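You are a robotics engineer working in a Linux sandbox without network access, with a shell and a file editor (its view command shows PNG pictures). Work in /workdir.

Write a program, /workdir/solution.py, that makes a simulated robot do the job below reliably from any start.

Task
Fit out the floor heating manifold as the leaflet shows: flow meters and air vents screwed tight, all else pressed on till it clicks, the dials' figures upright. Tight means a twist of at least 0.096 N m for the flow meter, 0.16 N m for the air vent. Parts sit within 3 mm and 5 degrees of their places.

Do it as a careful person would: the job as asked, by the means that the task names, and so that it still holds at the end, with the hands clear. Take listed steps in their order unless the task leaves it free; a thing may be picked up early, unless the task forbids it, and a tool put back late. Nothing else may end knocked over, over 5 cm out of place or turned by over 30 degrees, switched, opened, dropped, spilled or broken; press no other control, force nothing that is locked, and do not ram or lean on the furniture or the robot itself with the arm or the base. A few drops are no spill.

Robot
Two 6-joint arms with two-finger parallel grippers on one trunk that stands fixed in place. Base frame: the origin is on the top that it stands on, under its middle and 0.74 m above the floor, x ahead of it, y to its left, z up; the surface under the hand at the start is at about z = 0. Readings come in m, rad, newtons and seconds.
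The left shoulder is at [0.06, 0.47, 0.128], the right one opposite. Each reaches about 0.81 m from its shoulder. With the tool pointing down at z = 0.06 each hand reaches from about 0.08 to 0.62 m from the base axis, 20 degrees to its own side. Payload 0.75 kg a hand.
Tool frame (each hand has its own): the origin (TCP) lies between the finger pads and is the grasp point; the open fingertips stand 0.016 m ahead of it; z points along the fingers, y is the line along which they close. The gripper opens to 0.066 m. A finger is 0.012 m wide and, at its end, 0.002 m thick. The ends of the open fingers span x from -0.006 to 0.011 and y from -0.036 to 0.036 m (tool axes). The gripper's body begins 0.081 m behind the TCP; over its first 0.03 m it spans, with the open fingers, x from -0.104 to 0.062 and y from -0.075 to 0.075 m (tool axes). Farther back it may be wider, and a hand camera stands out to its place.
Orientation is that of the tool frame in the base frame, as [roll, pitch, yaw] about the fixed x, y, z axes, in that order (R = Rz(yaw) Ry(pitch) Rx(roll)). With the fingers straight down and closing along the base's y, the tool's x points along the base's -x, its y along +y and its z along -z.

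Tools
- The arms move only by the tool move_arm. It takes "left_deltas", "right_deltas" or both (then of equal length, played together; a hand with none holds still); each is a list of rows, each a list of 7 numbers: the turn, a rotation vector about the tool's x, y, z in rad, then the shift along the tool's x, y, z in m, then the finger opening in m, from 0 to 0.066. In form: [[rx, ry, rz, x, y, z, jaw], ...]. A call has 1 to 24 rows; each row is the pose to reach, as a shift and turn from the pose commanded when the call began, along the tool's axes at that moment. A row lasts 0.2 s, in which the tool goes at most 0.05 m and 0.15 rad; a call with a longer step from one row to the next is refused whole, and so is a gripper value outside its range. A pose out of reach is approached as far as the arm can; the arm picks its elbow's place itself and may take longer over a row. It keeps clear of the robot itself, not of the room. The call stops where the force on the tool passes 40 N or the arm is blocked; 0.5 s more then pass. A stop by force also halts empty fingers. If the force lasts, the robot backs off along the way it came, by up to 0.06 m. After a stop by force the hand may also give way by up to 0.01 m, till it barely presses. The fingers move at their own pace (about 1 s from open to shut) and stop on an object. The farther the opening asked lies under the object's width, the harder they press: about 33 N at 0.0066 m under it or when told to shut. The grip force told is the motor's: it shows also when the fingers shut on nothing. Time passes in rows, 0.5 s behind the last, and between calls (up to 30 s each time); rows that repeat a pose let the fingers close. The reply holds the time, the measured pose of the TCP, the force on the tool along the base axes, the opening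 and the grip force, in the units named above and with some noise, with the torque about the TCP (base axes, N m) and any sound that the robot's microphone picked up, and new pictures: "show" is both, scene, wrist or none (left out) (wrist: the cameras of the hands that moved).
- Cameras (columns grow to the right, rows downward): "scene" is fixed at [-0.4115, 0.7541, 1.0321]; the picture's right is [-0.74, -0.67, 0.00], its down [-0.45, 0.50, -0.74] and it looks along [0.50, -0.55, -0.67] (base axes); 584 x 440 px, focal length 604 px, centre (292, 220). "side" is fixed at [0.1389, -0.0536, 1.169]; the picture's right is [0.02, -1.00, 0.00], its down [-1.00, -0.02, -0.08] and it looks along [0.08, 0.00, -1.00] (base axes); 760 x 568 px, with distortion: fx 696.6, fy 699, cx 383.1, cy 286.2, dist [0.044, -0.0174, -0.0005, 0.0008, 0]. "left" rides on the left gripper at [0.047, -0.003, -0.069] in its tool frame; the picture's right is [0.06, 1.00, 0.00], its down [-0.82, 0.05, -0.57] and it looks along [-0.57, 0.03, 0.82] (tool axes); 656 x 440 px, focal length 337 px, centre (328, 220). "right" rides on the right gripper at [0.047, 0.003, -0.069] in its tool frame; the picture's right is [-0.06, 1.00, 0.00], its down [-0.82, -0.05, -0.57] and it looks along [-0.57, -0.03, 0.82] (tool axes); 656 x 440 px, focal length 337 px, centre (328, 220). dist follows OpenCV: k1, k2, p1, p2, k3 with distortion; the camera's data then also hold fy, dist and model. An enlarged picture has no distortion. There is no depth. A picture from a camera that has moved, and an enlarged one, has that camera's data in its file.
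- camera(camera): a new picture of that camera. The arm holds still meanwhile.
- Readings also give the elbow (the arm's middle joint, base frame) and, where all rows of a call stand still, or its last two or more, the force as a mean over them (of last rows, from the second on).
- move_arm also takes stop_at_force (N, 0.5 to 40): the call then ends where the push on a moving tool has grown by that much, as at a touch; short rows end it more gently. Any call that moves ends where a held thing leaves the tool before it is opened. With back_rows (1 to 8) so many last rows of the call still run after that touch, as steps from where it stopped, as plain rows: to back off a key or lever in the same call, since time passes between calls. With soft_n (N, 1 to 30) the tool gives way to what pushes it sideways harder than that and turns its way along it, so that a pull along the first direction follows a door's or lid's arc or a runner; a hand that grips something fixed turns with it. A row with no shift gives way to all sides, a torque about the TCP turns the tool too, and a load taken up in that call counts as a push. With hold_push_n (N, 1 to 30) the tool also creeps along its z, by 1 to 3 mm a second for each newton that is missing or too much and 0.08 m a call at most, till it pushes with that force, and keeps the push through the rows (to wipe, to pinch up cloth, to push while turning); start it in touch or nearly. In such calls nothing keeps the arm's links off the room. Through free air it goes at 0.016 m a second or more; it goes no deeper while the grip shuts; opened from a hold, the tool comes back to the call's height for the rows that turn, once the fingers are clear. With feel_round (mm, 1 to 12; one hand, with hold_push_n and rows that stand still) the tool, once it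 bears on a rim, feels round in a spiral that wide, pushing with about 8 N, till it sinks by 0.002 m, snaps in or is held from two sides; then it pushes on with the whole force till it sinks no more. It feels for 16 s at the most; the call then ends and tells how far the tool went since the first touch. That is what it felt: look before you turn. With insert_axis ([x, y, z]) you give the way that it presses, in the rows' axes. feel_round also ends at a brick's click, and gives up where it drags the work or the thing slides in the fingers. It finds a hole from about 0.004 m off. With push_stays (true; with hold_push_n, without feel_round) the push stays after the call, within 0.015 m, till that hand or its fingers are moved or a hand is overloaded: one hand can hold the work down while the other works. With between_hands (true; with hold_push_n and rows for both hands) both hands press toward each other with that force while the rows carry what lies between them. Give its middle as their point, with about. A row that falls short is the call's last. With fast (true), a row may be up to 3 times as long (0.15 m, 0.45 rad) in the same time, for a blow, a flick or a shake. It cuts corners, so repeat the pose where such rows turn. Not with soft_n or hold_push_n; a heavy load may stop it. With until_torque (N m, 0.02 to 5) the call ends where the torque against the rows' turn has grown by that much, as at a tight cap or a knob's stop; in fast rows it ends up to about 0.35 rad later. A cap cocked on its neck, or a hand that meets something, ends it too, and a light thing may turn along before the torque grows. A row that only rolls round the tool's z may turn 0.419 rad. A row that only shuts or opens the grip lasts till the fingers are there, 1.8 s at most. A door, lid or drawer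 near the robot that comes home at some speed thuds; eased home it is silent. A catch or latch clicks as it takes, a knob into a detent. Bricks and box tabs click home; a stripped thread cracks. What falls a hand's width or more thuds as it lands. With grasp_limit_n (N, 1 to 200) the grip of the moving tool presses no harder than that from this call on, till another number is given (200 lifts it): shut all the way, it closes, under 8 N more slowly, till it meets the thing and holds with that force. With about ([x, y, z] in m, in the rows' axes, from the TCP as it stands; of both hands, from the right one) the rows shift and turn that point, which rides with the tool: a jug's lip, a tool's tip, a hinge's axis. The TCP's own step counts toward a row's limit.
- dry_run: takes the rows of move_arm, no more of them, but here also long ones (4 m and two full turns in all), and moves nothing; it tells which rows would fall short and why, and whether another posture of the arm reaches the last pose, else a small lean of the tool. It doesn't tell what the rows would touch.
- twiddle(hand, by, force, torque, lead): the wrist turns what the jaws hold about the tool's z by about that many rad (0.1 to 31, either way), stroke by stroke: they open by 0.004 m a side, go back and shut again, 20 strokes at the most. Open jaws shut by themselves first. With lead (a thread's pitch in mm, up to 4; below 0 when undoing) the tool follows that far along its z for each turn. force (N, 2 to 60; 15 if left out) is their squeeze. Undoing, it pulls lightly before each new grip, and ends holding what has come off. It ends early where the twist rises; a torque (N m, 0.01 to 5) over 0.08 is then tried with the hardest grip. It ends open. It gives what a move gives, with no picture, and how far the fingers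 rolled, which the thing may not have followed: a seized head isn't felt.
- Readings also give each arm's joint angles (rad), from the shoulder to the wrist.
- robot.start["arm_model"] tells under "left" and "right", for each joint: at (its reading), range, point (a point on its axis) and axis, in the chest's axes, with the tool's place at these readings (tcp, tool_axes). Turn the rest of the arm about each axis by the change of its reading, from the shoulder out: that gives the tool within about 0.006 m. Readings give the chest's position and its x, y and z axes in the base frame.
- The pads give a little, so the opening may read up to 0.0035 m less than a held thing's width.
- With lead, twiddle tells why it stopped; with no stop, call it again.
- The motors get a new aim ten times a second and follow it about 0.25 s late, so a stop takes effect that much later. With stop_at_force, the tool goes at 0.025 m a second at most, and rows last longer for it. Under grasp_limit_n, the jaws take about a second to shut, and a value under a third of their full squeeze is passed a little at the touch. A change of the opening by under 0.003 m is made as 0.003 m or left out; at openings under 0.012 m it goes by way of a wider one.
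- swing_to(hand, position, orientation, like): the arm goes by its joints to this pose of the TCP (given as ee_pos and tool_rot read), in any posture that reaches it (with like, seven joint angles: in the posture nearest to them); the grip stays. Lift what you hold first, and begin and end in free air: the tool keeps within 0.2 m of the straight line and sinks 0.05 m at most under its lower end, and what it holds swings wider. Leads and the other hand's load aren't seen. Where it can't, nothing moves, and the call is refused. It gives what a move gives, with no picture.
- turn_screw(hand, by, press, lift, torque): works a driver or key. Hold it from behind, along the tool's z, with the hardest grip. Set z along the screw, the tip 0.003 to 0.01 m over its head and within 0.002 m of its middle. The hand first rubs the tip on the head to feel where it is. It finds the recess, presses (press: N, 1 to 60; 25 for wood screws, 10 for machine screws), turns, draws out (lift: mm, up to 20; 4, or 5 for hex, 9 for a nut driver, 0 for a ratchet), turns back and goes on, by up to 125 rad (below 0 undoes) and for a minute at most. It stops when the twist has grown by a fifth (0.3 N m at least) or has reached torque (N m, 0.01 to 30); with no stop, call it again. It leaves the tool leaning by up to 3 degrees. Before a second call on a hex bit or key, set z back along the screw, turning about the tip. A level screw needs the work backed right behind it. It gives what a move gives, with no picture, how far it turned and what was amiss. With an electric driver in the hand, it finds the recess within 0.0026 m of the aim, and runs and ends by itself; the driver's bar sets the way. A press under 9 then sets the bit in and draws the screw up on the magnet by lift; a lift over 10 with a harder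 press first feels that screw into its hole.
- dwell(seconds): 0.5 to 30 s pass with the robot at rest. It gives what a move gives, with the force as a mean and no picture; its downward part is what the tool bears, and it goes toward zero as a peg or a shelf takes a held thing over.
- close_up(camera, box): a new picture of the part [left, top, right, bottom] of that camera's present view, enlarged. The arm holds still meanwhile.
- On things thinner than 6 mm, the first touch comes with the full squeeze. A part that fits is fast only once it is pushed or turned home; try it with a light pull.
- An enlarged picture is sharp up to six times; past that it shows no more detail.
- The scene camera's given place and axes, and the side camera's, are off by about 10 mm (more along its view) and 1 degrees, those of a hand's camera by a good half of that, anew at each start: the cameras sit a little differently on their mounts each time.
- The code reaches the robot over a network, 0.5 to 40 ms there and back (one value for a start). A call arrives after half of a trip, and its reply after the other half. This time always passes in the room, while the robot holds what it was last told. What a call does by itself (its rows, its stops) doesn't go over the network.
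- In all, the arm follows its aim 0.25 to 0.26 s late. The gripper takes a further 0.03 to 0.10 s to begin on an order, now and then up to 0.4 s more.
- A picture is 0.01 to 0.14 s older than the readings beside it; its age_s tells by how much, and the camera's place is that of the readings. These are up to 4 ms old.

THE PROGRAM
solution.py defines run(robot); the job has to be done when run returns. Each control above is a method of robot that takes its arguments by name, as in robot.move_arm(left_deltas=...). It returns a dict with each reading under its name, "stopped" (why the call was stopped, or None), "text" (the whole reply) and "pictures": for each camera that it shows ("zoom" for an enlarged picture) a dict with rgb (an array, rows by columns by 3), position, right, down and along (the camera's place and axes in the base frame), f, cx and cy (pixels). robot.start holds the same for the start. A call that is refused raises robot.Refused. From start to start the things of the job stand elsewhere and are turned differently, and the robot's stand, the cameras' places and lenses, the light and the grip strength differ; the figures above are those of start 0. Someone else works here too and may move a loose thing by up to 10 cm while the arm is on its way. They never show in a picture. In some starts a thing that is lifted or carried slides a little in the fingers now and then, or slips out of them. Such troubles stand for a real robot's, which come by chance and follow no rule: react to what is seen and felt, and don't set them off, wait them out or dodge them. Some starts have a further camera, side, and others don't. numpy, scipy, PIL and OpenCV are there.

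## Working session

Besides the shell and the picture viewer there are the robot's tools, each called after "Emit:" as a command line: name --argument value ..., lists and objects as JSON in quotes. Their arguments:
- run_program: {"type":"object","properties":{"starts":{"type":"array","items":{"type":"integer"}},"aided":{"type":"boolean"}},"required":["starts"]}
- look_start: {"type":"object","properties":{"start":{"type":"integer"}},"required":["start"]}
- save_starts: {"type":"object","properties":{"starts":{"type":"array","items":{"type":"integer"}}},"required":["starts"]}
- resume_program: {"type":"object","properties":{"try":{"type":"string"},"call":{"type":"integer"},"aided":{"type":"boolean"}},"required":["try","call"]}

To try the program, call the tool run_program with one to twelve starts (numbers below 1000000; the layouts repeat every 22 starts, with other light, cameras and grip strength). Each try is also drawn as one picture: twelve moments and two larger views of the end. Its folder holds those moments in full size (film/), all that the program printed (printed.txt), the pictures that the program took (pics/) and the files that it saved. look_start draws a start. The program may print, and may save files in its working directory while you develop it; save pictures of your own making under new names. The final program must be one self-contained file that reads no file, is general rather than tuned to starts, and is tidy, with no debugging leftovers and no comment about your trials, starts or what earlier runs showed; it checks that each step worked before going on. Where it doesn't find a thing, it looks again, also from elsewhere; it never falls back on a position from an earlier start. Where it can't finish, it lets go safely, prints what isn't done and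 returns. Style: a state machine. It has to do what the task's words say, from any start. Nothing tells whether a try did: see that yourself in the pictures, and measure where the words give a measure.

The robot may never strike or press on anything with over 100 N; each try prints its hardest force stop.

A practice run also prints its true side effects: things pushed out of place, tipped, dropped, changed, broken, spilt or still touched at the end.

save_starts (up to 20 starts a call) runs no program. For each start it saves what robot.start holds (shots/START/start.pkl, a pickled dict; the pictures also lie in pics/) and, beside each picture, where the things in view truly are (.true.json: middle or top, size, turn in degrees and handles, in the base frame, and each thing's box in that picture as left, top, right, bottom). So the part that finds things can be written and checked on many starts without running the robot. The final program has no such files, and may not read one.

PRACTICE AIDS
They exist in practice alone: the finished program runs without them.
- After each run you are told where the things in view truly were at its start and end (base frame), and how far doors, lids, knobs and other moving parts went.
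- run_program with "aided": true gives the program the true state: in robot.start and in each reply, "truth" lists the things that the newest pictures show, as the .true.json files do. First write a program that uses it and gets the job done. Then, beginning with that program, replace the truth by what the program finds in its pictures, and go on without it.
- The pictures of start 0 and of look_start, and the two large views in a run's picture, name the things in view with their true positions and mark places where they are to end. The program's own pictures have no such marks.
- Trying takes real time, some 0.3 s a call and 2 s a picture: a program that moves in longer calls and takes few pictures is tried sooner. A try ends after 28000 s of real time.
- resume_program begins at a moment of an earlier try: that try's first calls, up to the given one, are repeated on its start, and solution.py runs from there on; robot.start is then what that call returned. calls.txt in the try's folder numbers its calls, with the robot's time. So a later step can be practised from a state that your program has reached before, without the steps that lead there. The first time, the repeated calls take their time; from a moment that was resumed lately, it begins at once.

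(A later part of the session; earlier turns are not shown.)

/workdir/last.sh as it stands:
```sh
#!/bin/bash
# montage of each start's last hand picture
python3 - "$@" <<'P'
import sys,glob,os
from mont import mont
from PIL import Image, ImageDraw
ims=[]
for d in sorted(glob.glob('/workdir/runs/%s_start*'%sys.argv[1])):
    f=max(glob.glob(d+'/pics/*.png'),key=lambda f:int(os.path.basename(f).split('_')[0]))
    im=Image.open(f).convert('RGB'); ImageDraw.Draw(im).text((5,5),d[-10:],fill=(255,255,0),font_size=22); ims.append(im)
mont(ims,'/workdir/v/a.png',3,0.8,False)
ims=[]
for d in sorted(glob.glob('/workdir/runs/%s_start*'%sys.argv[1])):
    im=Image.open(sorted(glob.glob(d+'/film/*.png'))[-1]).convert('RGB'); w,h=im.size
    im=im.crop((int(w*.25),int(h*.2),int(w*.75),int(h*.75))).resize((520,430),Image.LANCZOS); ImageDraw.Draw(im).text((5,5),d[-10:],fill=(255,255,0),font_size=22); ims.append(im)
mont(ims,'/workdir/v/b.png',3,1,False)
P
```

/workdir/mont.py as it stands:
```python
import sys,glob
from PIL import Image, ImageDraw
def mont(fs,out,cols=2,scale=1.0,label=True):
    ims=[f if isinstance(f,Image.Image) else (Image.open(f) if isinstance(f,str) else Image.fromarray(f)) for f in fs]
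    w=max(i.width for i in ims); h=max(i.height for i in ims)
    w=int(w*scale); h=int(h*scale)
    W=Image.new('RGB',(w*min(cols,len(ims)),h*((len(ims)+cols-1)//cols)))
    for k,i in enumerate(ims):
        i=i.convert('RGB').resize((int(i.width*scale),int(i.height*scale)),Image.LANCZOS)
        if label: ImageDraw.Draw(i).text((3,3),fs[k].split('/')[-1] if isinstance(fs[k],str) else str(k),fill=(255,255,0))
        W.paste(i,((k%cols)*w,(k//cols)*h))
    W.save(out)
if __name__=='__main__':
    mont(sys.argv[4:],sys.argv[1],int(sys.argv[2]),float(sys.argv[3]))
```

View /workdir/v/d.png

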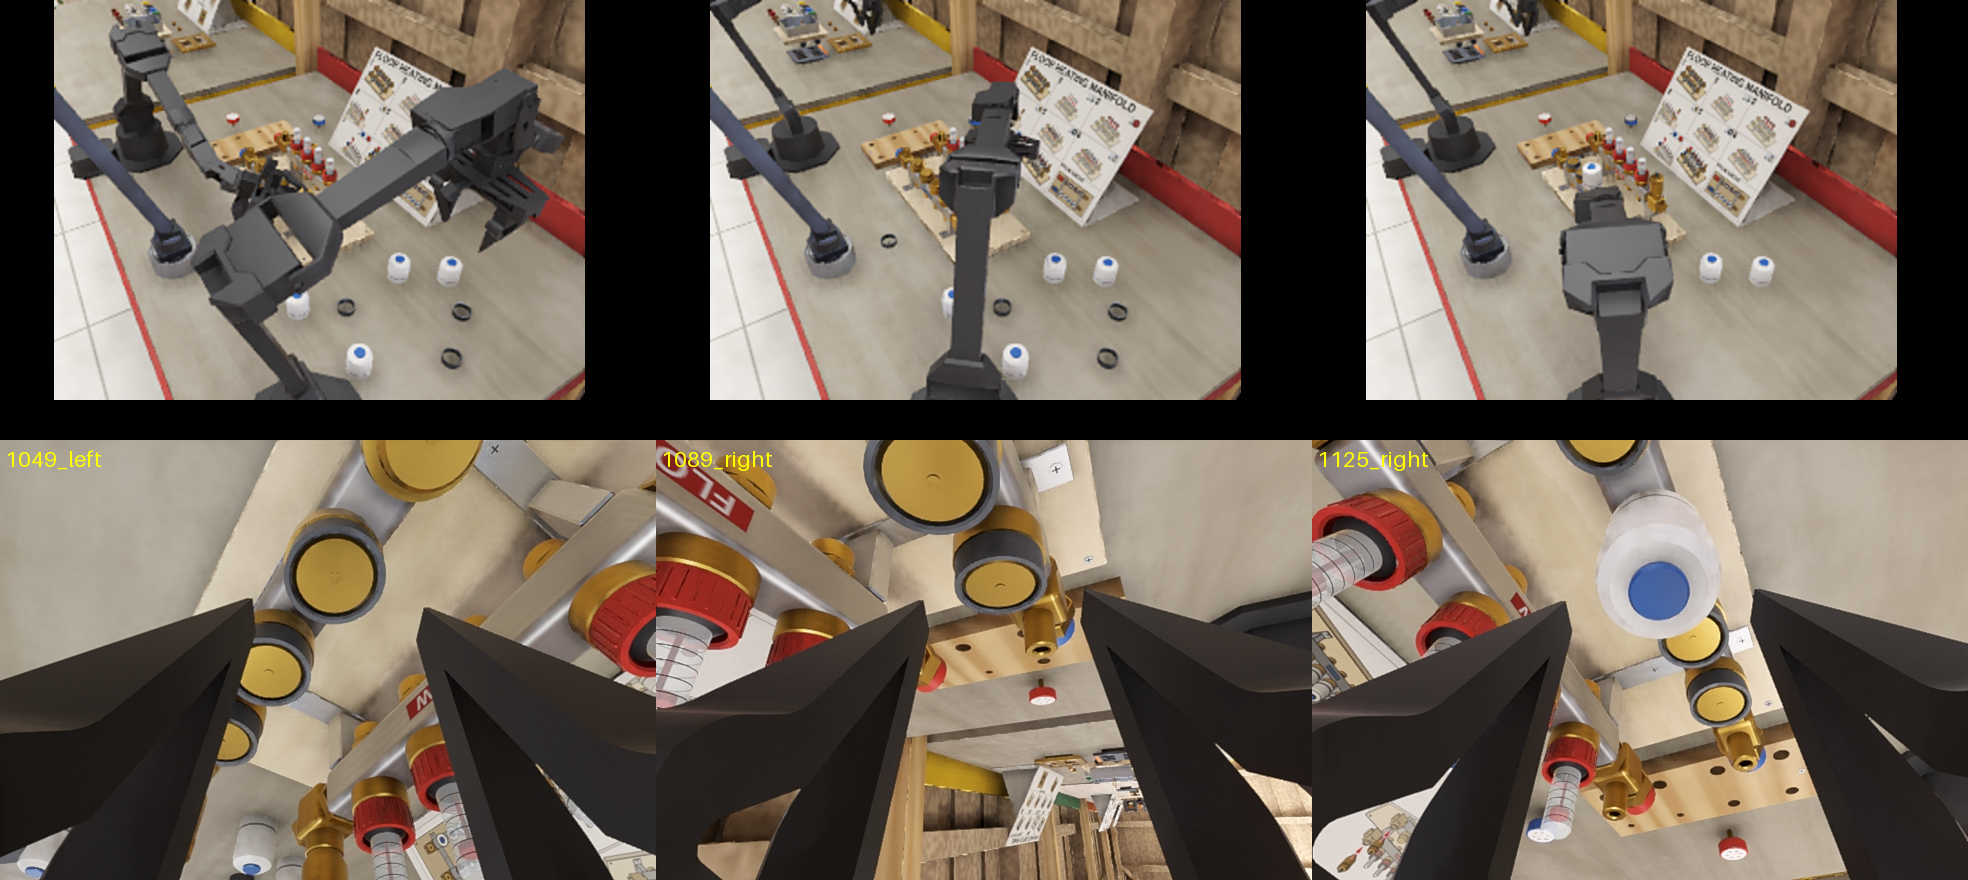

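Emit:
run_program --starts '[1048,1049,1050,1051,1052,1053,1054,1055,1056,1057,1058,1059]'

```text
start 1048: the program ran to its end; ended at 1560 s after 1243 calls; force stops 0; side effects: none; picture: runs/049_start1048/film.png
truly, at the start (base frame, m): flow meter middle [0.246, -0.18, 0.017], turned 132.0 degrees; locking collar middle [0.16, -0.131, 0.008], turned -127.0 degrees; adapter ring middle [0.54, -0.478, 0.006], turned 37.0 degrees; valve actuator middle [0.19, -0.323, 0.026], turned 4.0 degrees; flow meter middle [0.346, 0.104, 0.011], turned 69.0 degrees; locking collar middle [0.517, -0.196, 0.008], turned -159.0 degrees; adapter ring middle [0.35, -0.641, 0.006], turned -37.0 degrees; valve actuator middle [0.375, -0.457, 0.026], turned -70.0 degrees; flow meter middle [0.308, 0.269, 0.011], turned -118.0 degrees; locking collar middle [0.536, -0.37, 0.008], turned 72.0 degrees; adapter ring middle [0.511, -0.3, 0.006], turned -145.0 degrees; valve actuator middle [0.511, -0.598, 0.026], turned 41.0 degrees; flow meter middle [0.427, 0.302, 0.011], turned 94.0 degrees; locking collar middle [0.229, -0.083, 0.008], turned 96.0 degrees; adapter ring middle [0.217, -0.557, 0.006], turned 66.0 degrees; valve actuator middle [0.631, -0.399, 0.026], turned -16.0 degrees
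truly, at the end (base frame, m): flow meter middle [0.415, -0.045, 0.134], turned 77.0 degrees; locking collar middle [0.415, -0.095, 0.121], turned 54.0 degrees; adapter ring middle [0.315, -0.045, 0.104], turned 98.0 degrees; valve actuator middle [0.315, -0.045, 0.128], turned 13.0 degrees; flow meter middle [0.415, -0.195, 0.134], turned 112.0 degrees; locking collar middle [0.415, -0.045, 0.121], turned -171.0 degrees; adapter ring middle [0.315, -0.195, 0.104], turned 43.0 degrees; valve actuator middle [0.315, -0.095, 0.128], turned -10.0 degrees; flow meter middle [0.415, -0.095, 0.134], turned -164.0 degrees; locking collar middle [0.415, -0.195, 0.121], turned 132.0 degrees; adapter ring middle [0.315, -0.095, 0.104], turned -105.0 degrees; valve actuator middle [0.315, -0.145, 0.128], turned 121.0 degrees; flow meter middle [0.415, -0.145, 0.134], turned 70.0 degrees; locking collar middle [0.415, -0.145, 0.121], turned -3.0 degrees; adapter ring middle [0.315, -0.145, 0.104], turned 146.0 degrees; valve actuator middle [0.315, -0.195, 0.128], turned 34.0 degrees
The manifold is fitted out.

start 1049: the program ran to its end; ended at 1744 s after 1289 calls; force stops 0; side effects: none; picture: runs/049_start1049/film.png
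truly, at the start (base frame, m): flow meter middle [0.221, -0.068, 0.011], turned -115.0 degrees; locking collar middle [0.538, -0.273, 0.008], turned 8.0 degrees; adapter ring middle [0.569, -0.521, 0.006], turned -32.0 degrees; valve actuator middle [0.344, -0.463, 0.026], turned -45.0 degrees; flow meter middle [0.218, 0.039, 0.011], turned -131.0 degrees; locking collar middle [0.274, -0.342, 0.008], turned 169.0 degrees; adapter ring middle [0.499, -0.134, 0.006], turned 167.0 degrees; valve actuator middle [0.51, -0.349, 0.026], turned -159.0 degrees; flow meter middle [0.547, 0.287, 0.011], turned 15.0 degrees; locking collar middle [0.167, -0.32, 0.008], turned -76.0 degrees; adapter ring middle [0.485, -0.216, 0.006], turned -108.0 degrees; valve actuator middle [0.185, -0.224, 0.026], turned -162.0 degrees; flow meter middle [0.476, 0.117, 0.011], turned -162.0 degrees; locking collar middle [0.545, -0.215, 0.008], turned 70.0 degrees; adapter ring middle [0.678, -0.354, 0.006], turned -125.0 degrees; valve actuator middle [0.278, -0.554, 0.026], turned 50.0 degrees
truly, at the end (base frame, m): flow meter middle [0.415, -0.095, 0.134], turned 160.0 degrees; locking collar middle [0.415, -0.145, 0.121], turned 8.0 degrees; adapter ring middle [0.315, 0.005, 0.104], turned -93.0 degrees; valve actuator middle [0.315, -0.145, 0.128], turned 15.0 degrees; flow meter middle [0.415, -0.045, 0.134], turned -165.0 degrees; locking collar middle [0.415, -0.095, 0.121], turned -122.0 degrees; adapter ring middle [0.315, -0.045, 0.104], turned -163.0 degrees; valve actuator middle [0.315, 0.005, 0.128], turned -99.0 degrees; flow meter middle [0.415, -0.145, 0.134], turned -25.0 degrees; locking collar middle [0.415, 0.005, 0.121], turned 83.0 degrees; adapter ring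 middle [0.315, -0.095, 0.104], turned -77.0 degrees; valve actuator middle [0.315, -0.095, 0.128], turned -162.0 degrees; flow meter middle [0.415, 0.005, 0.134], turned 135.0 degrees; locking collar middle [0.415, -0.045, 0.121], turned 111.0 degrees; adapter ring middle [0.315, -0.145, 0.104], turned -55.0 degrees; valve actuator middle [0.315, -0.045, 0.128], turned 130.0 degrees
The manifold is fitted out.

start 1050: the program ran to its end; ended at 1706 s after 1238 calls; force stops 0; side effects: none; picture: runs/049_start1050/film.png
truly, at the start (base frame, m): flow meter middle [0.451, 0.186, 0.011], turned -98.0 degrees; locking collar middle [0.116, -0.031, 0.008], turned -101.0 degrees; adapter ring middle [0.074, -0.319, 0.006], turned 125.0 degrees; valve actuator middle [0.233, -0.341, 0.026], turned 80.0 degrees; flow meter middle [0.384, -0.065, 0.011], turned 86.0 degrees; locking collar middle [0.516, -0.321, 0.008], turned -2.0 degrees; adapter ring middle [0.489, -0.422, 0.006], turned 80.0 degrees; valve actuator middle [0.412, -0.266, 0.026], turned 47.0 degrees; flow meter middle [0.472, 0.379, 0.011], turned 72.0 degrees; locking collar middle [0.261, -0.538, 0.008], turned 45.0 degrees; adapter ring middle [0.327, -0.277, 0.006], turned 139.0 degrees; valve actuator middle [0.416, -0.174, 0.026], turned -146.0 degrees; flow meter middle [0.375, 0.169, 0.011], turned 14.0 degrees; locking collar middle [0.44, 0.004, 0.008], turned 61.0 degrees; adapter ring middle [0.397, -0.354, 0.006], turned 17.0 degrees; valve actuator middle [0.094, -0.172, 0.026], turned -122.0 degrees
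truly, at the end (base frame, m): flow meter middle [0.315, -0.095, 0.134], turned 45.0 degrees; locking collar middle [0.315, -0.045, 0.121], turned -162.0 degrees; adapter ring middle [0.215, 0.055, 0.104], turned -35.0 degrees; valve actuator middle [0.215, 0.005, 0.128], turned 120.0 degrees; flow meter middle [0.315, 0.005, 0.134], turned -71.0 degrees; locking collar middle [0.315, -0.095, 0.121], turned 38.0 degrees; adapter ring middle [0.215, -0.095, 0.104], turned 139.0 degrees; valve actuator middle [0.215, -0.095, 0.128], turned 77.0 degrees; flow meter middle [0.315, 0.055, 0.134], turned 15.0 degrees; locking collar middle [0.315, 0.005, 0.121], turned 176.0 degrees; adapter ring middle [0.215, 0.005, 0.104], turned 178.0 degrees; valve actuator middle [0.215, 0.055, 0.128], turned -96.0 degrees; flow meter middle [0.315, -0.045, 0.134], turned -161.0 degrees; locking collar middle [0.315, 0.055, 0.121], turned -160.0 degrees; adapter ring middle [0.215, -0.045, 0.104], turned 67.0 degrees; valve actuator middle [0.215, -0.045, 0.128], turned -132.0 degrees
Could not take the part: the fingers met something.
The manifold is fitted out.

start 1051: the program ran to its end; ended at 1794 s after 1371 calls; force stops 0; side effects: none; picture: runs/049_start1051/film.png
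truly, at the start (base frame, m): flow meter middle [0.28, 0.248, 0.011], turned 53.0 degrees; locking collar middle [0.503, -0.021, 0.008], turned 42.0 degrees; adapter ring middle [0.22, -0.259, 0.006], turned -98.0 degrees; valve actuator middle [0.194, -0.437, 0.026], turned 41.0 degrees; flow meter middle [0.459, 0.208, 0.011], turned -76.0 degrees; locking collar middle [0.472, -0.154, 0.008], turned -53.0 degrees; adapter ring middle [0.513, -0.373, 0.006], turned 66.0 degrees; valve actuator middle [0.125, -0.298, 0.026], turned -152.0 degrees; flow meter middle [0.496, 0.321, 0.011], turned 51.0 degrees; locking collar middle [0.425, -0.265, 0.008], turned 96.0 degrees; adapter ring middle [0.138, 0.012, 0.006], turned -98.0 degrees; valve actuator middle [0.352, -0.342, 0.026], turned 52.0 degrees; flow meter middle [0.2, 0.408, 0.011], turned 52.0 degrees; locking collar middle [0.147, -0.188, 0.008], turned -165.0 degrees; adapter ring middle [0.375, -0.421, 0.006], turned 100.0 degrees; valve actuator middle [0.442, -0.4, 0.026], turned 148.0 degrees
truly, at the end (base frame, m): flow meter middle [0.365, -0.045, 0.134], turned -46.0 degrees; locking collar middle [0.365, 0.055, 0.121], turned 21.0 degrees; adapter ring middle [0.265, 0.005, 0.104], turned -79.0 degrees; valve actuator middle [0.265, 0.105, 0.128], turned 102.0 degrees; flow meter middle [0.365, 0.105, 0.134], turned -91.0 degrees; locking collar middle [0.365, 0.105, 0.121], turned 25.0 degrees; adapter ring middle [0.265, 0.105, 0.104], turned -46.0 degrees; valve actuator middle [0.265, 0.005, 0.128], turned -151.0 degrees; flow meter middle [0.365, 0.005, 0.134], turned 69.0 degrees; locking collar middle [0.365, 0.005, 0.121], turned 146.0 degrees; adapter ring middle [0.265, 0.055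, 0.104], turned -106.0 degrees; valve actuator middle [0.265, -0.045, 0.128], turned 92.0 degrees; flow meter middle [0.365, 0.055, 0.134], turned -63.0 degrees; locking collar middle [0.365, -0.045, 0.121], turned 75.0 degrees; adapter ring middle [0.265, -0.045, 0.104], turned 150.0 degrees; valve actuator middle [0.265, 0.055, 0.128], turned -152.0 degrees
Could not bring the part over its seat: stopped in row 4 (right hand): the held thing left the tool; the commanded pose is now the measured one.
Could not take the part: stopped in row 1 (right hand): the held thing left the tool; the commanded pose is now the measured one.
Could not take the part: stopped in row 4 (left hand): the held thing left the tool; the commanded pose is now the measured one.
The manifold is fitted out.

start 1052: the program ran to its end; ended at 1475 s after 1151 calls; force stops 0; side effects: none; picture: runs/049_start1052/film.png
truly, at the start (base frame, m): flow meter middle [0.088, 0.029, 0.011], turned -123.0 degrees; locking collar middle [0.454, -0.599, 0.008], turned -166.0 degrees; adapter ring middle [0.264, -0.447, 0.006], turned 134.0 degrees; valve actuator middle [0.427, -0.335, 0.026], turned 49.0 degrees; flow meter middle [0.461, -0.065, 0.011], turned 17.0 degrees; locking collar middle [0.417, -0.449, 0.008], turned -37.0 degrees; adapter ring middle [0.182, -0.442, 0.006], turned -113.0 degrees; valve actuator middle [0.33, -0.594, 0.026], turned 176.0 degrees; flow meter middle [0.118, 0.129, 0.011], turned -70.0 degrees; locking collar middle [0.292, -0.373, 0.008], turned -90.0 degrees; adapter ring middle [0.038, -0.2, 0.006], turned 35.0 degrees; valve actuator middle [0.516, -0.441, 0.026], turned -43.0 degrees; flow meter middle [0.193, 0.096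, 0.011], turned 110.0 degrees; locking collar middle [0.441, -0.154, 0.008], turned -176.0 degrees; adapter ring middle [0.334, -0.466, 0.006], turned 180.0 degrees; valve actuator middle [0.429, -0.218, 0.026], turned 135.0 degrees
truly, at the end (base frame, m): flow meter middle [0.315, -0.095, 0.134], turned 75.0 degrees; locking collar middle [0.315, -0.195, 0.121], turned -96.0 degrees; adapter ring middle [0.215, -0.045, 0.104], turned -166.0 degrees; valve actuator middle [0.215, -0.095, 0.128], turned 99.0 degrees; flow meter middle [0.315, -0.045, 0.134], turned -51.0 degrees; locking collar middle [0.315, -0.095, 0.121], turned 23.0 degrees; adapter ring middle [0.215, -0.195, 0.104], turned -28.0 degrees; valve actuator middle [0.215, -0.045, 0.128], turned -94.0 degrees; flow meter middle [0.315, -0.145, 0.134], turned 45.0 degrees; locking collar middle [0.315, -0.045, 0.121], turned -50.0 degrees; adapter ring middle [0.215, -0.145, 0.104], turned 5.0 degrees; valve actuator middle [0.215, -0.195, 0.128], turned 17.0 degrees; flow meter middle [0.315, -0.195, 0.134], turned -22.0 degrees; locking collar middle [0.315, -0.145, 0.121], turned -175.0 degrees; adapter ring middle [0.215, -0.095, 0.104], turned -110.0 degrees; valve actuator middle [0.215, -0.145, 0.128], turned 175.0 degrees
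The manifold is fitted out.

start 1053: the program ran to its end; ended at 1671 s after 1229 calls; force stops 0; side effects: none; picture: runs/049_start1053/film.png
truly, at the start (base frame, m): flow meter middle [0.205, 0.263, 0.011], turned 117.0 degrees; locking collar middle [0.669, -0.466, 0.008], turned -156.0 degrees; adapter ring middle [0.121, -0.225, 0.006], turned -60.0 degrees; valve actuator middle [0.298, -0.523, 0.026], turned -6.0 degrees; flow meter middle [0.189, 0.14, 0.011], turned 75.0 degrees; locking collar middle [0.518, -0.21, 0.008], turned -156.0 degrees; adapter ring middle [0.349, -0.35, 0.006], turned -60.0 degrees; valve actuator middle [0.479, -0.406, 0.026], turned 99.0 degrees; flow meter middle [0.271, 0.276, 0.011], turned 13.0 degrees; locking collar middle [0.572, -0.402, 0.008], turned 169.0 degrees; adapter ring middle [0.241, -0.587, 0.006], turned 28.0 degrees; valve actuator middle [0.645, -0.392, 0.026], turned 134.0 degrees; flow meter middle [0.194, 0.091, 0.011], turned -180.0 degrees; locking collar middle [0.524, -0.117, 0.008], turned 89.0 degrees; adapter ring middle [0.515, -0.272, 0.006], turned 23.0 degrees; valve actuator middle [0.392, -0.57, 0.026], turned -176.0 degrees
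truly, at the end (base frame, m): flow meter middle [0.415, -0.095, 0.134], turned 49.0 degrees; locking collar middle [0.415, -0.045, 0.121], turned -66.0 degrees; adapter ring middle [0.315, -0.095, 0.104], turned -81.0 degrees; valve actuator middle [0.315, -0.045, 0.128], turned 64.0 degrees; flow meter middle [0.415, -0.045, 0.134], turned 84.0 degrees; locking collar middle [0.415, -0.145, 0.121], turned -146.0 degrees; adapter ring middle [0.315, -0.145, 0.104], turned 62.0 degrees; valve actuator middle [0.315, -0.145, 0.128], turned 149.0 degrees; flow meter middle [0.415, -0.145, 0.134], turned 115.0 degrees; locking collar middle [0.415, -0.095, 0.121], turned 109.0 degrees; adapter ring middle [0.315, -0.045, 0.104], turned 107.0 degrees; valve actuator middle [0.315, -0.195, 0.128], turned -180.0 degrees; flow meter middle [0.415, -0.195, 0.134], turned -55.0 degrees; locking collar middle [0.415, -0.195, 0.121], turned 39.0 degrees; adapter ring middle [0.315, -0.195, 0.104], turned 35.0 degrees; valve actuator middle [0.315, -0.095, 0.128], turned -96.0 degrees
Could not take the part: stopped in row 4 (left hand): the held thing left the tool; the commanded pose is now the measured one.
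Could not take the part: the part is not in the grip.
Could not take the part: the part is not in the grip.
Could not take the part: the part is not in the grip.
Could not take the part: stopped in row 4 (left hand): the held thing left the tool; the commanded pose is now the measured one.
The manifold is fitted out.

start 1054: the program ran to its end; ended at 1569 s after 1228 calls; force stops 1, the hardest at 40 N; side effects: none; picture: runs/049_start1054/film.png
truly, at the start (base frame, m): flow meter middle [0.23, 0.039, 0.011], turned -176.0 degrees; locking collar middle [0.205, -0.494, 0.008], turned 36.0 degrees; adapter ring middle [0.197, -0.592, 0.006], turned 114.0 degrees; valve actuator middle [0.187, -0.295, 0.026], turned -159.0 degrees; flow meter middle [0.182, 0.108, 0.011], turned 120.0 degrees; locking collar middle [0.318, -0.59, 0.008], turned -112.0 degrees; adapter ring middle [0.595, -0.476, 0.006], turned 101.0 degrees; valve actuator middle [0.423, -0.447, 0.026], turned -83.0 degrees; flow meter middle [0.432, 0.104, 0.011], turned 83.0 degrees; locking collar middle [0.463, -0.552, 0.008], turned 81.0 degrees; adapter ring middle [0.299, -0.495, 0.006], turned 64.0 degrees; valve actuator middle [0.515, -0.348, 0.026], turned -141.0 degrees; flow meter middle [0.549, 0.045, 0.011], turned -67.0 degrees; locking collar middle [0.197, -0.112, 0.008], turned -141.0 degrees; adapter ring middle [0.53, -0.208, 0.006], turned -28.0 degrees; valve actuator middle [0.436, -0.659, 0.026], turned 88.0 degrees
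truly, at the end (base frame, m): flow meter middle [0.415, -0.045, 0.134], turned 175.0 degrees; locking collar middle [0.415, -0.145, 0.121], turned 96.0 degrees; adapter ring middle [0.315, -0.045, 0.104], turned -146.0 degrees; valve actuator middle [0.315, -0.045, 0.128], turned -159.0 degrees; flow meter middle [0.415, -0.095, 0.134], turned 160.0 degrees; locking collar middle [0.415, -0.195, 0.121], turned -41.0 degrees; adapter ring middle [0.315, -0.145, 0.104], turned 152.0 degrees; valve actuator middle [0.315, -0.095, 0.128], turned -33.0 degrees; flow meter middle [0.415, -0.195, 0.134], turned 65.0 degrees; locking collar middle [0.415, -0.045, 0.121], turned 171.0 degrees; adapter ring middle [0.315, -0.095, 0.104], turned 128.0 degrees; valve actuator middle [0.315, -0.195, 0.128], turned -101.0 degrees; flow meter middle [0.415, -0.145, 0.134], turned -68.0 degrees; locking collar middle [0.415, -0.095, 0.121], turned -91.0 degrees; adapter ring middle [0.315, -0.195, 0.104], turned -25.0 degrees; valve actuator middle [0.315, -0.145, 0.128], turned 168.0 degrees
Could not press the part till it clicks: stopped in row 5 (left hand): the force on the tool passed its limit at 40 N (the readings are from after the stop); the commanded pose is now the measured one.
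The manifold is fitted out.

start 1055: the program ran to its end; ended at 1536 s after 1177 calls; force stops 0; side effects: none; picture: runs/049_start1055/film.png
truly, at the start (base frame, m): flow meter middle [0.454, 0.098, 0.011], turned 168.0 degrees; locking collar middle [0.344, -0.463, 0.008], turned 0.0 degrees; adapter ring middle [0.108, -0.297, 0.006], turned -180.0 degrees; valve actuator middle [0.384, -0.396, 0.026], turned 171.0 degrees; flow meter middle [0.243, 0.298, 0.011], turned -4.0 degrees; locking collar middle [0.384, -0.564, 0.008], turned 89.0 degrees; adapter ring middle [0.219, -0.387, 0.006], turned 71.0 degrees; valve actuator middle [0.62, -0.51, 0.026], turned -55.0 degrees; flow meter middle [0.338, 0.283, 0.011], turned -176.0 degrees; locking collar middle [0.292, -0.384, 0.008], turned -74.0 degrees; adapter ring middle [0.203, -0.136, 0.006], turned -89.0 degrees; valve actuator middle [0.231, -0.534, 0.026], turned 151.0 degrees; flow meter middle [0.236, 0.148, 0.011], turned 135.0 degrees; locking collar middle [0.51, -0.117, 0.008], turned 106.0 degrees; adapter ring middle [0.463, -0.433, 0.006], turned -58.0 degrees; valve actuator middle [0.59, -0.401, 0.026], turned -116.0 degrees
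truly, at the end (base frame, m): flow meter middle [0.415, -0.045, 0.134], turned 105.0 degrees; locking collar middle [0.415, -0.145, 0.121], turned 50.0 degrees; adapter ring middle [0.315, -0.045, 0.104], turned 168.0 degrees; valve actuator middle [0.315, -0.095, 0.128], turned -138.0 degrees; flow meter middle [0.415, -0.145, 0.134], turned 87.0 degrees; locking collar middle [0.415, -0.195, 0.121], turned 158.0 degrees; adapter ring middle [0.315, -0.195, 0.104], turned 61.0 degrees; valve actuator middle [0.315, -0.195, 0.128], turned 5.0 degrees; flow meter middle [0.415, -0.195, 0.134], turned 104.0 degrees; locking collar middle [0.415, -0.095, 0.121], turned 6.0 degrees; adapter ring middle [0.315, -0.095, 0.104], turned -100.0 degrees; valve actuator middle [0.315, -0.045, 0.128], turned -132.0 degrees; flow meter middle [0.415, -0.095, 0.134], turned 129.0 degrees; locking collar middle [0.415, -0.045, 0.121], turned 65.0 degrees; adapter ring middle [0.315, -0.145, 0.104], turned -8.0 degrees; valve actuator middle [0.315, -0.145, 0.128], turned -66.0 degrees
The manifold is fitted out.

start 1056: the program ran to its end; ended at 1589 s after 1213 calls; force stops 0; side effects: none; picture: runs/049_start1056/film.png
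truly, at the start (base frame, m): flow meter middle [0.203, 0.189, 0.011], turned 111.0 degrees; locking collar middle [0.432, -0.198, 0.008], turned -36.0 degrees; adapter ring middle [0.2, -0.521, 0.006], turned 142.0 degrees; valve actuator middle [0.314, -0.332, 0.026], turned -107.0 degrees; flow meter middle [0.39, 0.144, 0.011], turned 7.0 degrees; locking collar middle [0.022, -0.325, 0.008], turned 106.0 degrees; adapter ring middle [0.473, -0.265, 0.006], turned -71.0 degrees; valve actuator middle [0.088, -0.099, 0.026], turned -144.0 degrees; flow meter middle [0.126, 0.033, 0.011], turned 94.0 degrees; locking collar middle [0.114, -0.199, 0.008], turned -94.0 degrees; adapter ring middle [0.236, -0.414, 0.006], turned -52.0 degrees; valve actuator middle [0.514, -0.378, 0.026], turned -165.0 degrees; flow meter middle [0.397, 0.083, 0.011], turned -25.0 degrees; locking collar middle [0.301, -0.264, 0.008], turned 27.0 degrees; adapter ring middle [0.159, -0.309, 0.006], turned -172.0 degrees; valve actuator middle [0.345, -0.5, 0.026], turned -139.0 degrees
truly, at the end (base frame, m): flow meter middle [0.315, 0.055, 0.134], turned 54.0 degrees; locking collar middle [0.315, 0.005, 0.121], turned -6.0 degrees; adapter ring middle [0.215, -0.045, 0.104], turned 86.0 degrees; valve actuator middle [0.215, -0.045, 0.128], turned -69.0 degrees; flow meter middle [0.315, 0.005, 0.134], turned 20.0 degrees; locking collar middle [0.315, 0.055, 0.121], turned -105.0 degrees; adapter ring middle [0.215, -0.095, 0.104], turned -2.0 degrees; valve actuator middle [0.215, -0.095, 0.128], turned -154.0 degrees; flow meter middle [0.315, -0.045, 0.134], turned 55.0 degrees; locking collar middle [0.315, -0.045, 0.121], turned -114.0 degrees; adapter ring middle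 [0.215, 0.005, 0.104], turned -3.0 degrees; valve actuator middle [0.215, 0.055, 0.128], turned -105.0 degrees; flow meter middle [0.315, -0.095, 0.134], turned 95.0 degrees; locking collar middle [0.315, -0.095, 0.121], turned 27.0 degrees; adapter ring middle [0.215, 0.055, 0.104], turned 39.0 degrees; valve actuator middle [0.215, 0.005, 0.128], turned -53.0 degrees
Could not bring the part over its seat: stopped in row 6 (right hand): the held thing left the tool; the commanded pose is now the measured one.
The manifold is fitted out.

start 1057: the program ran to its end; ended at 1601 s after 1197 calls; force stops 0; side effects: none; picture: runs/049_start1057/film.png
truly, at the start (base frame, m): flow meter middle [0.208, 0.054, 0.011], turned 27.0 degrees; locking collar middle [0.294, -0.419, 0.008], turned -175.0 degrees; adapter ring middle [0.183, -0.308, 0.006], turned -134.0 degrees; valve actuator middle [0.242, -0.482, 0.026], turned 159.0 degrees; flow meter middle [0.268, 0.148, 0.011], turned 107.0 degrees; locking collar middle [0.395, -0.342, 0.008], turned 36.0 degrees; adapter ring middle [0.269, -0.353, 0.006], turned -12.0 degrees; valve actuator middle [0.616, -0.455, 0.026], turned -79.0 degrees; flow meter middle [0.189, 0.303, 0.011], turned 53.0 degrees; locking collar middle [0.529, -0.031, 0.008], turned 175.0 degrees; adapter ring middle [0.518, -0.259, 0.006], turned -95.0 degrees; valve actuator middle [0.504, -0.352, 0.026], turned 89.0 degrees; flow meter middle [0.297, 0.315, 0.011], turned 122.0 degrees; locking collar middle [0.357, -0.461, 0.008], turned -79.0 degrees; adapter ring middle [0.53, -0.153, 0.006], turned 29.0 degrees; valve actuator middle [0.501, -0.471, 0.026], turned 105.0 degrees
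truly, at the end (base frame, m): flow meter middle [0.415, 0.005, 0.134], turned -27.0 degrees; locking collar middle [0.415, -0.095, 0.121], turned -135.0 degrees; adapter ring middle [0.315, 0.005, 0.104], turned -24.0 degrees; valve actuator middle [0.315, -0.145, 0.128], turned -131.0 degrees; flow meter middle [0.415, -0.145, 0.134], turned 154.0 degrees; locking collar middle [0.415, -0.045, 0.121], turned 136.0 degrees; adapter ring middle [0.315, -0.045, 0.104], turned 18.0 degrees; valve actuator middle [0.315, -0.095, 0.128], turned -19.0 degrees; flow meter middle [0.415, -0.095, 0.134], turned 176.0 degrees; locking collar middle [0.415, 0.005, 0.121], turned 84.0 degrees; adapter ring middle [0.315, -0.095, 0.104], turned -65.0 degrees; valve actuator middle [0.315, -0.045, 0.128], turned 139.0 degrees; flow meter middle [0.415, -0.045, 0.134], turned 60.0 degrees; locking collar middle [0.415, -0.145, 0.121], turned -28.0 degrees; adapter ring middle [0.315, -0.145, 0.104], turned 39.0 degrees; valve actuator middle [0.315, 0.005, 0.128], turned -165.0 degrees
The manifold is fitted out.

start 1058: the program ran to its end; ended at 1622 s after 1258 calls; force stops 0; side effects: none; picture: runs/049_start1058/film.png
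truly, at the start (base frame, m): flow meter middle [0.232, -0.095, 0.011], turned -168.0 degrees; locking collar middle [0.661, -0.338, 0.008], turned -58.0 degrees; adapter ring middle [0.433, -0.395, 0.006], turned -165.0 degrees; valve actuator middle [0.342, -0.375, 0.026], turned -8.0 degrees; flow meter middle [0.315, 0.272, 0.011], turned 7.0 degrees; locking collar middle [0.492, -0.35, 0.008], turned 171.0 degrees; adapter ring middle [0.257, -0.539, 0.006], turned 29.0 degrees; valve actuator middle [0.177, -0.195, 0.026], turned -150.0 degrees; flow meter middle [0.539, 0.158, 0.011], turned 64.0 degrees; locking collar middle [0.415, -0.468, 0.008], turned 91.0 degrees; adapter ring middle [0.194, -0.336, 0.006], turned -41.0 degrees; valve actuator middle [0.638, -0.408, 0.026], turned 178.0 degrees; flow meter middle [0.51, -0.134, 0.011], turned 76.0 degrees; locking collar middle [0.435, -0.582, 0.008], turned 14.0 degrees; adapter ring middle [0.514, -0.242, 0.006], turned 161.0 degrees; valve actuator middle [0.56, -0.466, 0.026], turned 53.0 degrees
truly, at the end (base frame, m): flow meter middle [0.415, -0.145, 0.134], turned 5.0 degrees; locking collar middle [0.415, -0.045, 0.121], turned 1.0 degrees; adapter ring middle [0.315, -0.095, 0.104], turned -124.0 degrees; valve actuator middle [0.315, -0.095, 0.128], turned 62.0 degrees; flow meter middle [0.415, -0.095, 0.134], turned 39.0 degrees; locking collar middle [0.415, -0.195, 0.121], turned -149.0 degrees; adapter ring middle [0.315, -0.195, 0.104], turned 98.0 degrees; valve actuator middle [0.315, -0.045, 0.128], turned -160.0 degrees; flow meter middle [0.415, -0.195, 0.134], turned -25.0 degrees; locking collar middle [0.415, -0.095, 0.121], turned 41.0 degrees; valve actuator middle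 [0.315, -0.195, 0.128], turned -132.0 degrees; flow meter middle [0.415, -0.045, 0.134], turned -125.0 degrees; locking collar middle [0.415, -0.145, 0.121], turned 84.0 degrees; adapter ring middle [0.315, -0.145, 0.104], turned -175.0 degrees; valve actuator middle [0.315, -0.145, 0.128], turned 113.0 degrees; air vent middle [0.315, -0.255, 0.119], turned 127.0 degrees
Could not take the part: stopped in row 4 (right hand): the held thing left the tool; the commanded pose is now the measured one.
Could not bring the part over its seat: stopped in row 7 (right hand): the held thing left the tool; the commanded pose is now the measured one.
The manifold is fitted out.

start 1059: the program ran to its end; ended at 1683 s after 1289 calls; force stops 0; side effects: none; picture: runs/049_start1059/film.png
truly, at the start (base frame, m): flow meter middle [0.44, 0.086, 0.011], turned -13.0 degrees; locking collar middle [0.302, -0.321, 0.008], turned -170.0 degrees; adapter ring middle [0.462, -0.11, 0.006], turned 163.0 degrees; valve actuator middle [0.117, -0.164, 0.026], turned -53.0 degrees; flow meter middle [0.53, 0.269, 0.011], turned -70.0 degrees; locking collar middle [0.259, -0.423, 0.008], turned -54.0 degrees; adapter ring middle [0.1, -0.285, 0.006], turned 122.0 degrees; valve actuator middle [0.321, -0.241, 0.026], turned -123.0 degrees; flow meter middle [0.183, 0.09, 0.011], turned 145.0 degrees; locking collar middle [0.393, -0.286, 0.008], turned 81.0 degrees; adapter ring middle [0.232, -0.255, 0.006], turned 175.0 degrees; valve actuator middle [0.472, -0.318, 0.026], turned -67.0 degrees; flow meter middle [0.506, 0.155, 0.011], turned 97.0 degrees; locking collar middle [0.461, -0.178, 0.008], turned 91.0 degrees; adapter ring middle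 [0.521, -0.238, 0.006], turned -70.0 degrees; valve actuator middle [0.477, -0.455, 0.026], turned 76.0 degrees
truly, at the end (base frame, m): flow meter middle [0.365, -0.045, 0.134], turned -17.0 degrees; locking collar middle [0.365, 0.005, 0.121], turned -92.0 degrees; adapter ring middle [0.265, 0.105, 0.104], turned 133.0 degrees; valve actuator middle [0.265, 0.005, 0.128], turned -63.0 degrees; flow meter middle [0.365, 0.055, 0.134], turned -35.0 degrees; locking collar middle [0.365, -0.045, 0.121], turned -134.0 degrees; adapter ring middle [0.265, 0.005, 0.104], turned 113.0 degrees; valve actuator middle [0.265, -0.045, 0.128], turned -93.0 degrees; flow meter middle [0.365, 0.005, 0.134], turned -56.0 degrees; locking collar middle [0.365, 0.055, 0.121], turned -51.0 degrees; adapter ring middle [0.265, -0.045, 0.104], turned -175.0 degrees; valve actuator middle [0.265, 0.105, 0.128], turned 133.0 degrees; flow meter middle [0.365, 0.105, 0.134], turned 26.0 degrees; locking collar middle [0.365, 0.105, 0.121], turned 161.0 degrees; adapter ring middle [0.265, 0.055, 0.104], turned -31.0 degrees; valve actuator middle [0.265, 0.055, 0.128], turned 146.0 degrees
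The manifold is fitted out.
```

```bash
cd /workdir && ./last.sh 049 && grep -n "40 N\|passed" runs/049_start1054/calls.txt | head; wc -l runs/049_start1054/calls.txt; head -5 runs/049_start1054/calls.txt | cut -c1-300
```

```text
1228 runs/049_start1054/calls.txt
1 1.0 s swing_to
2 2.8 s move_arm
3 3.5 s swing_to
4 6.8 s move_arm
5 7.6 s move_arm
```

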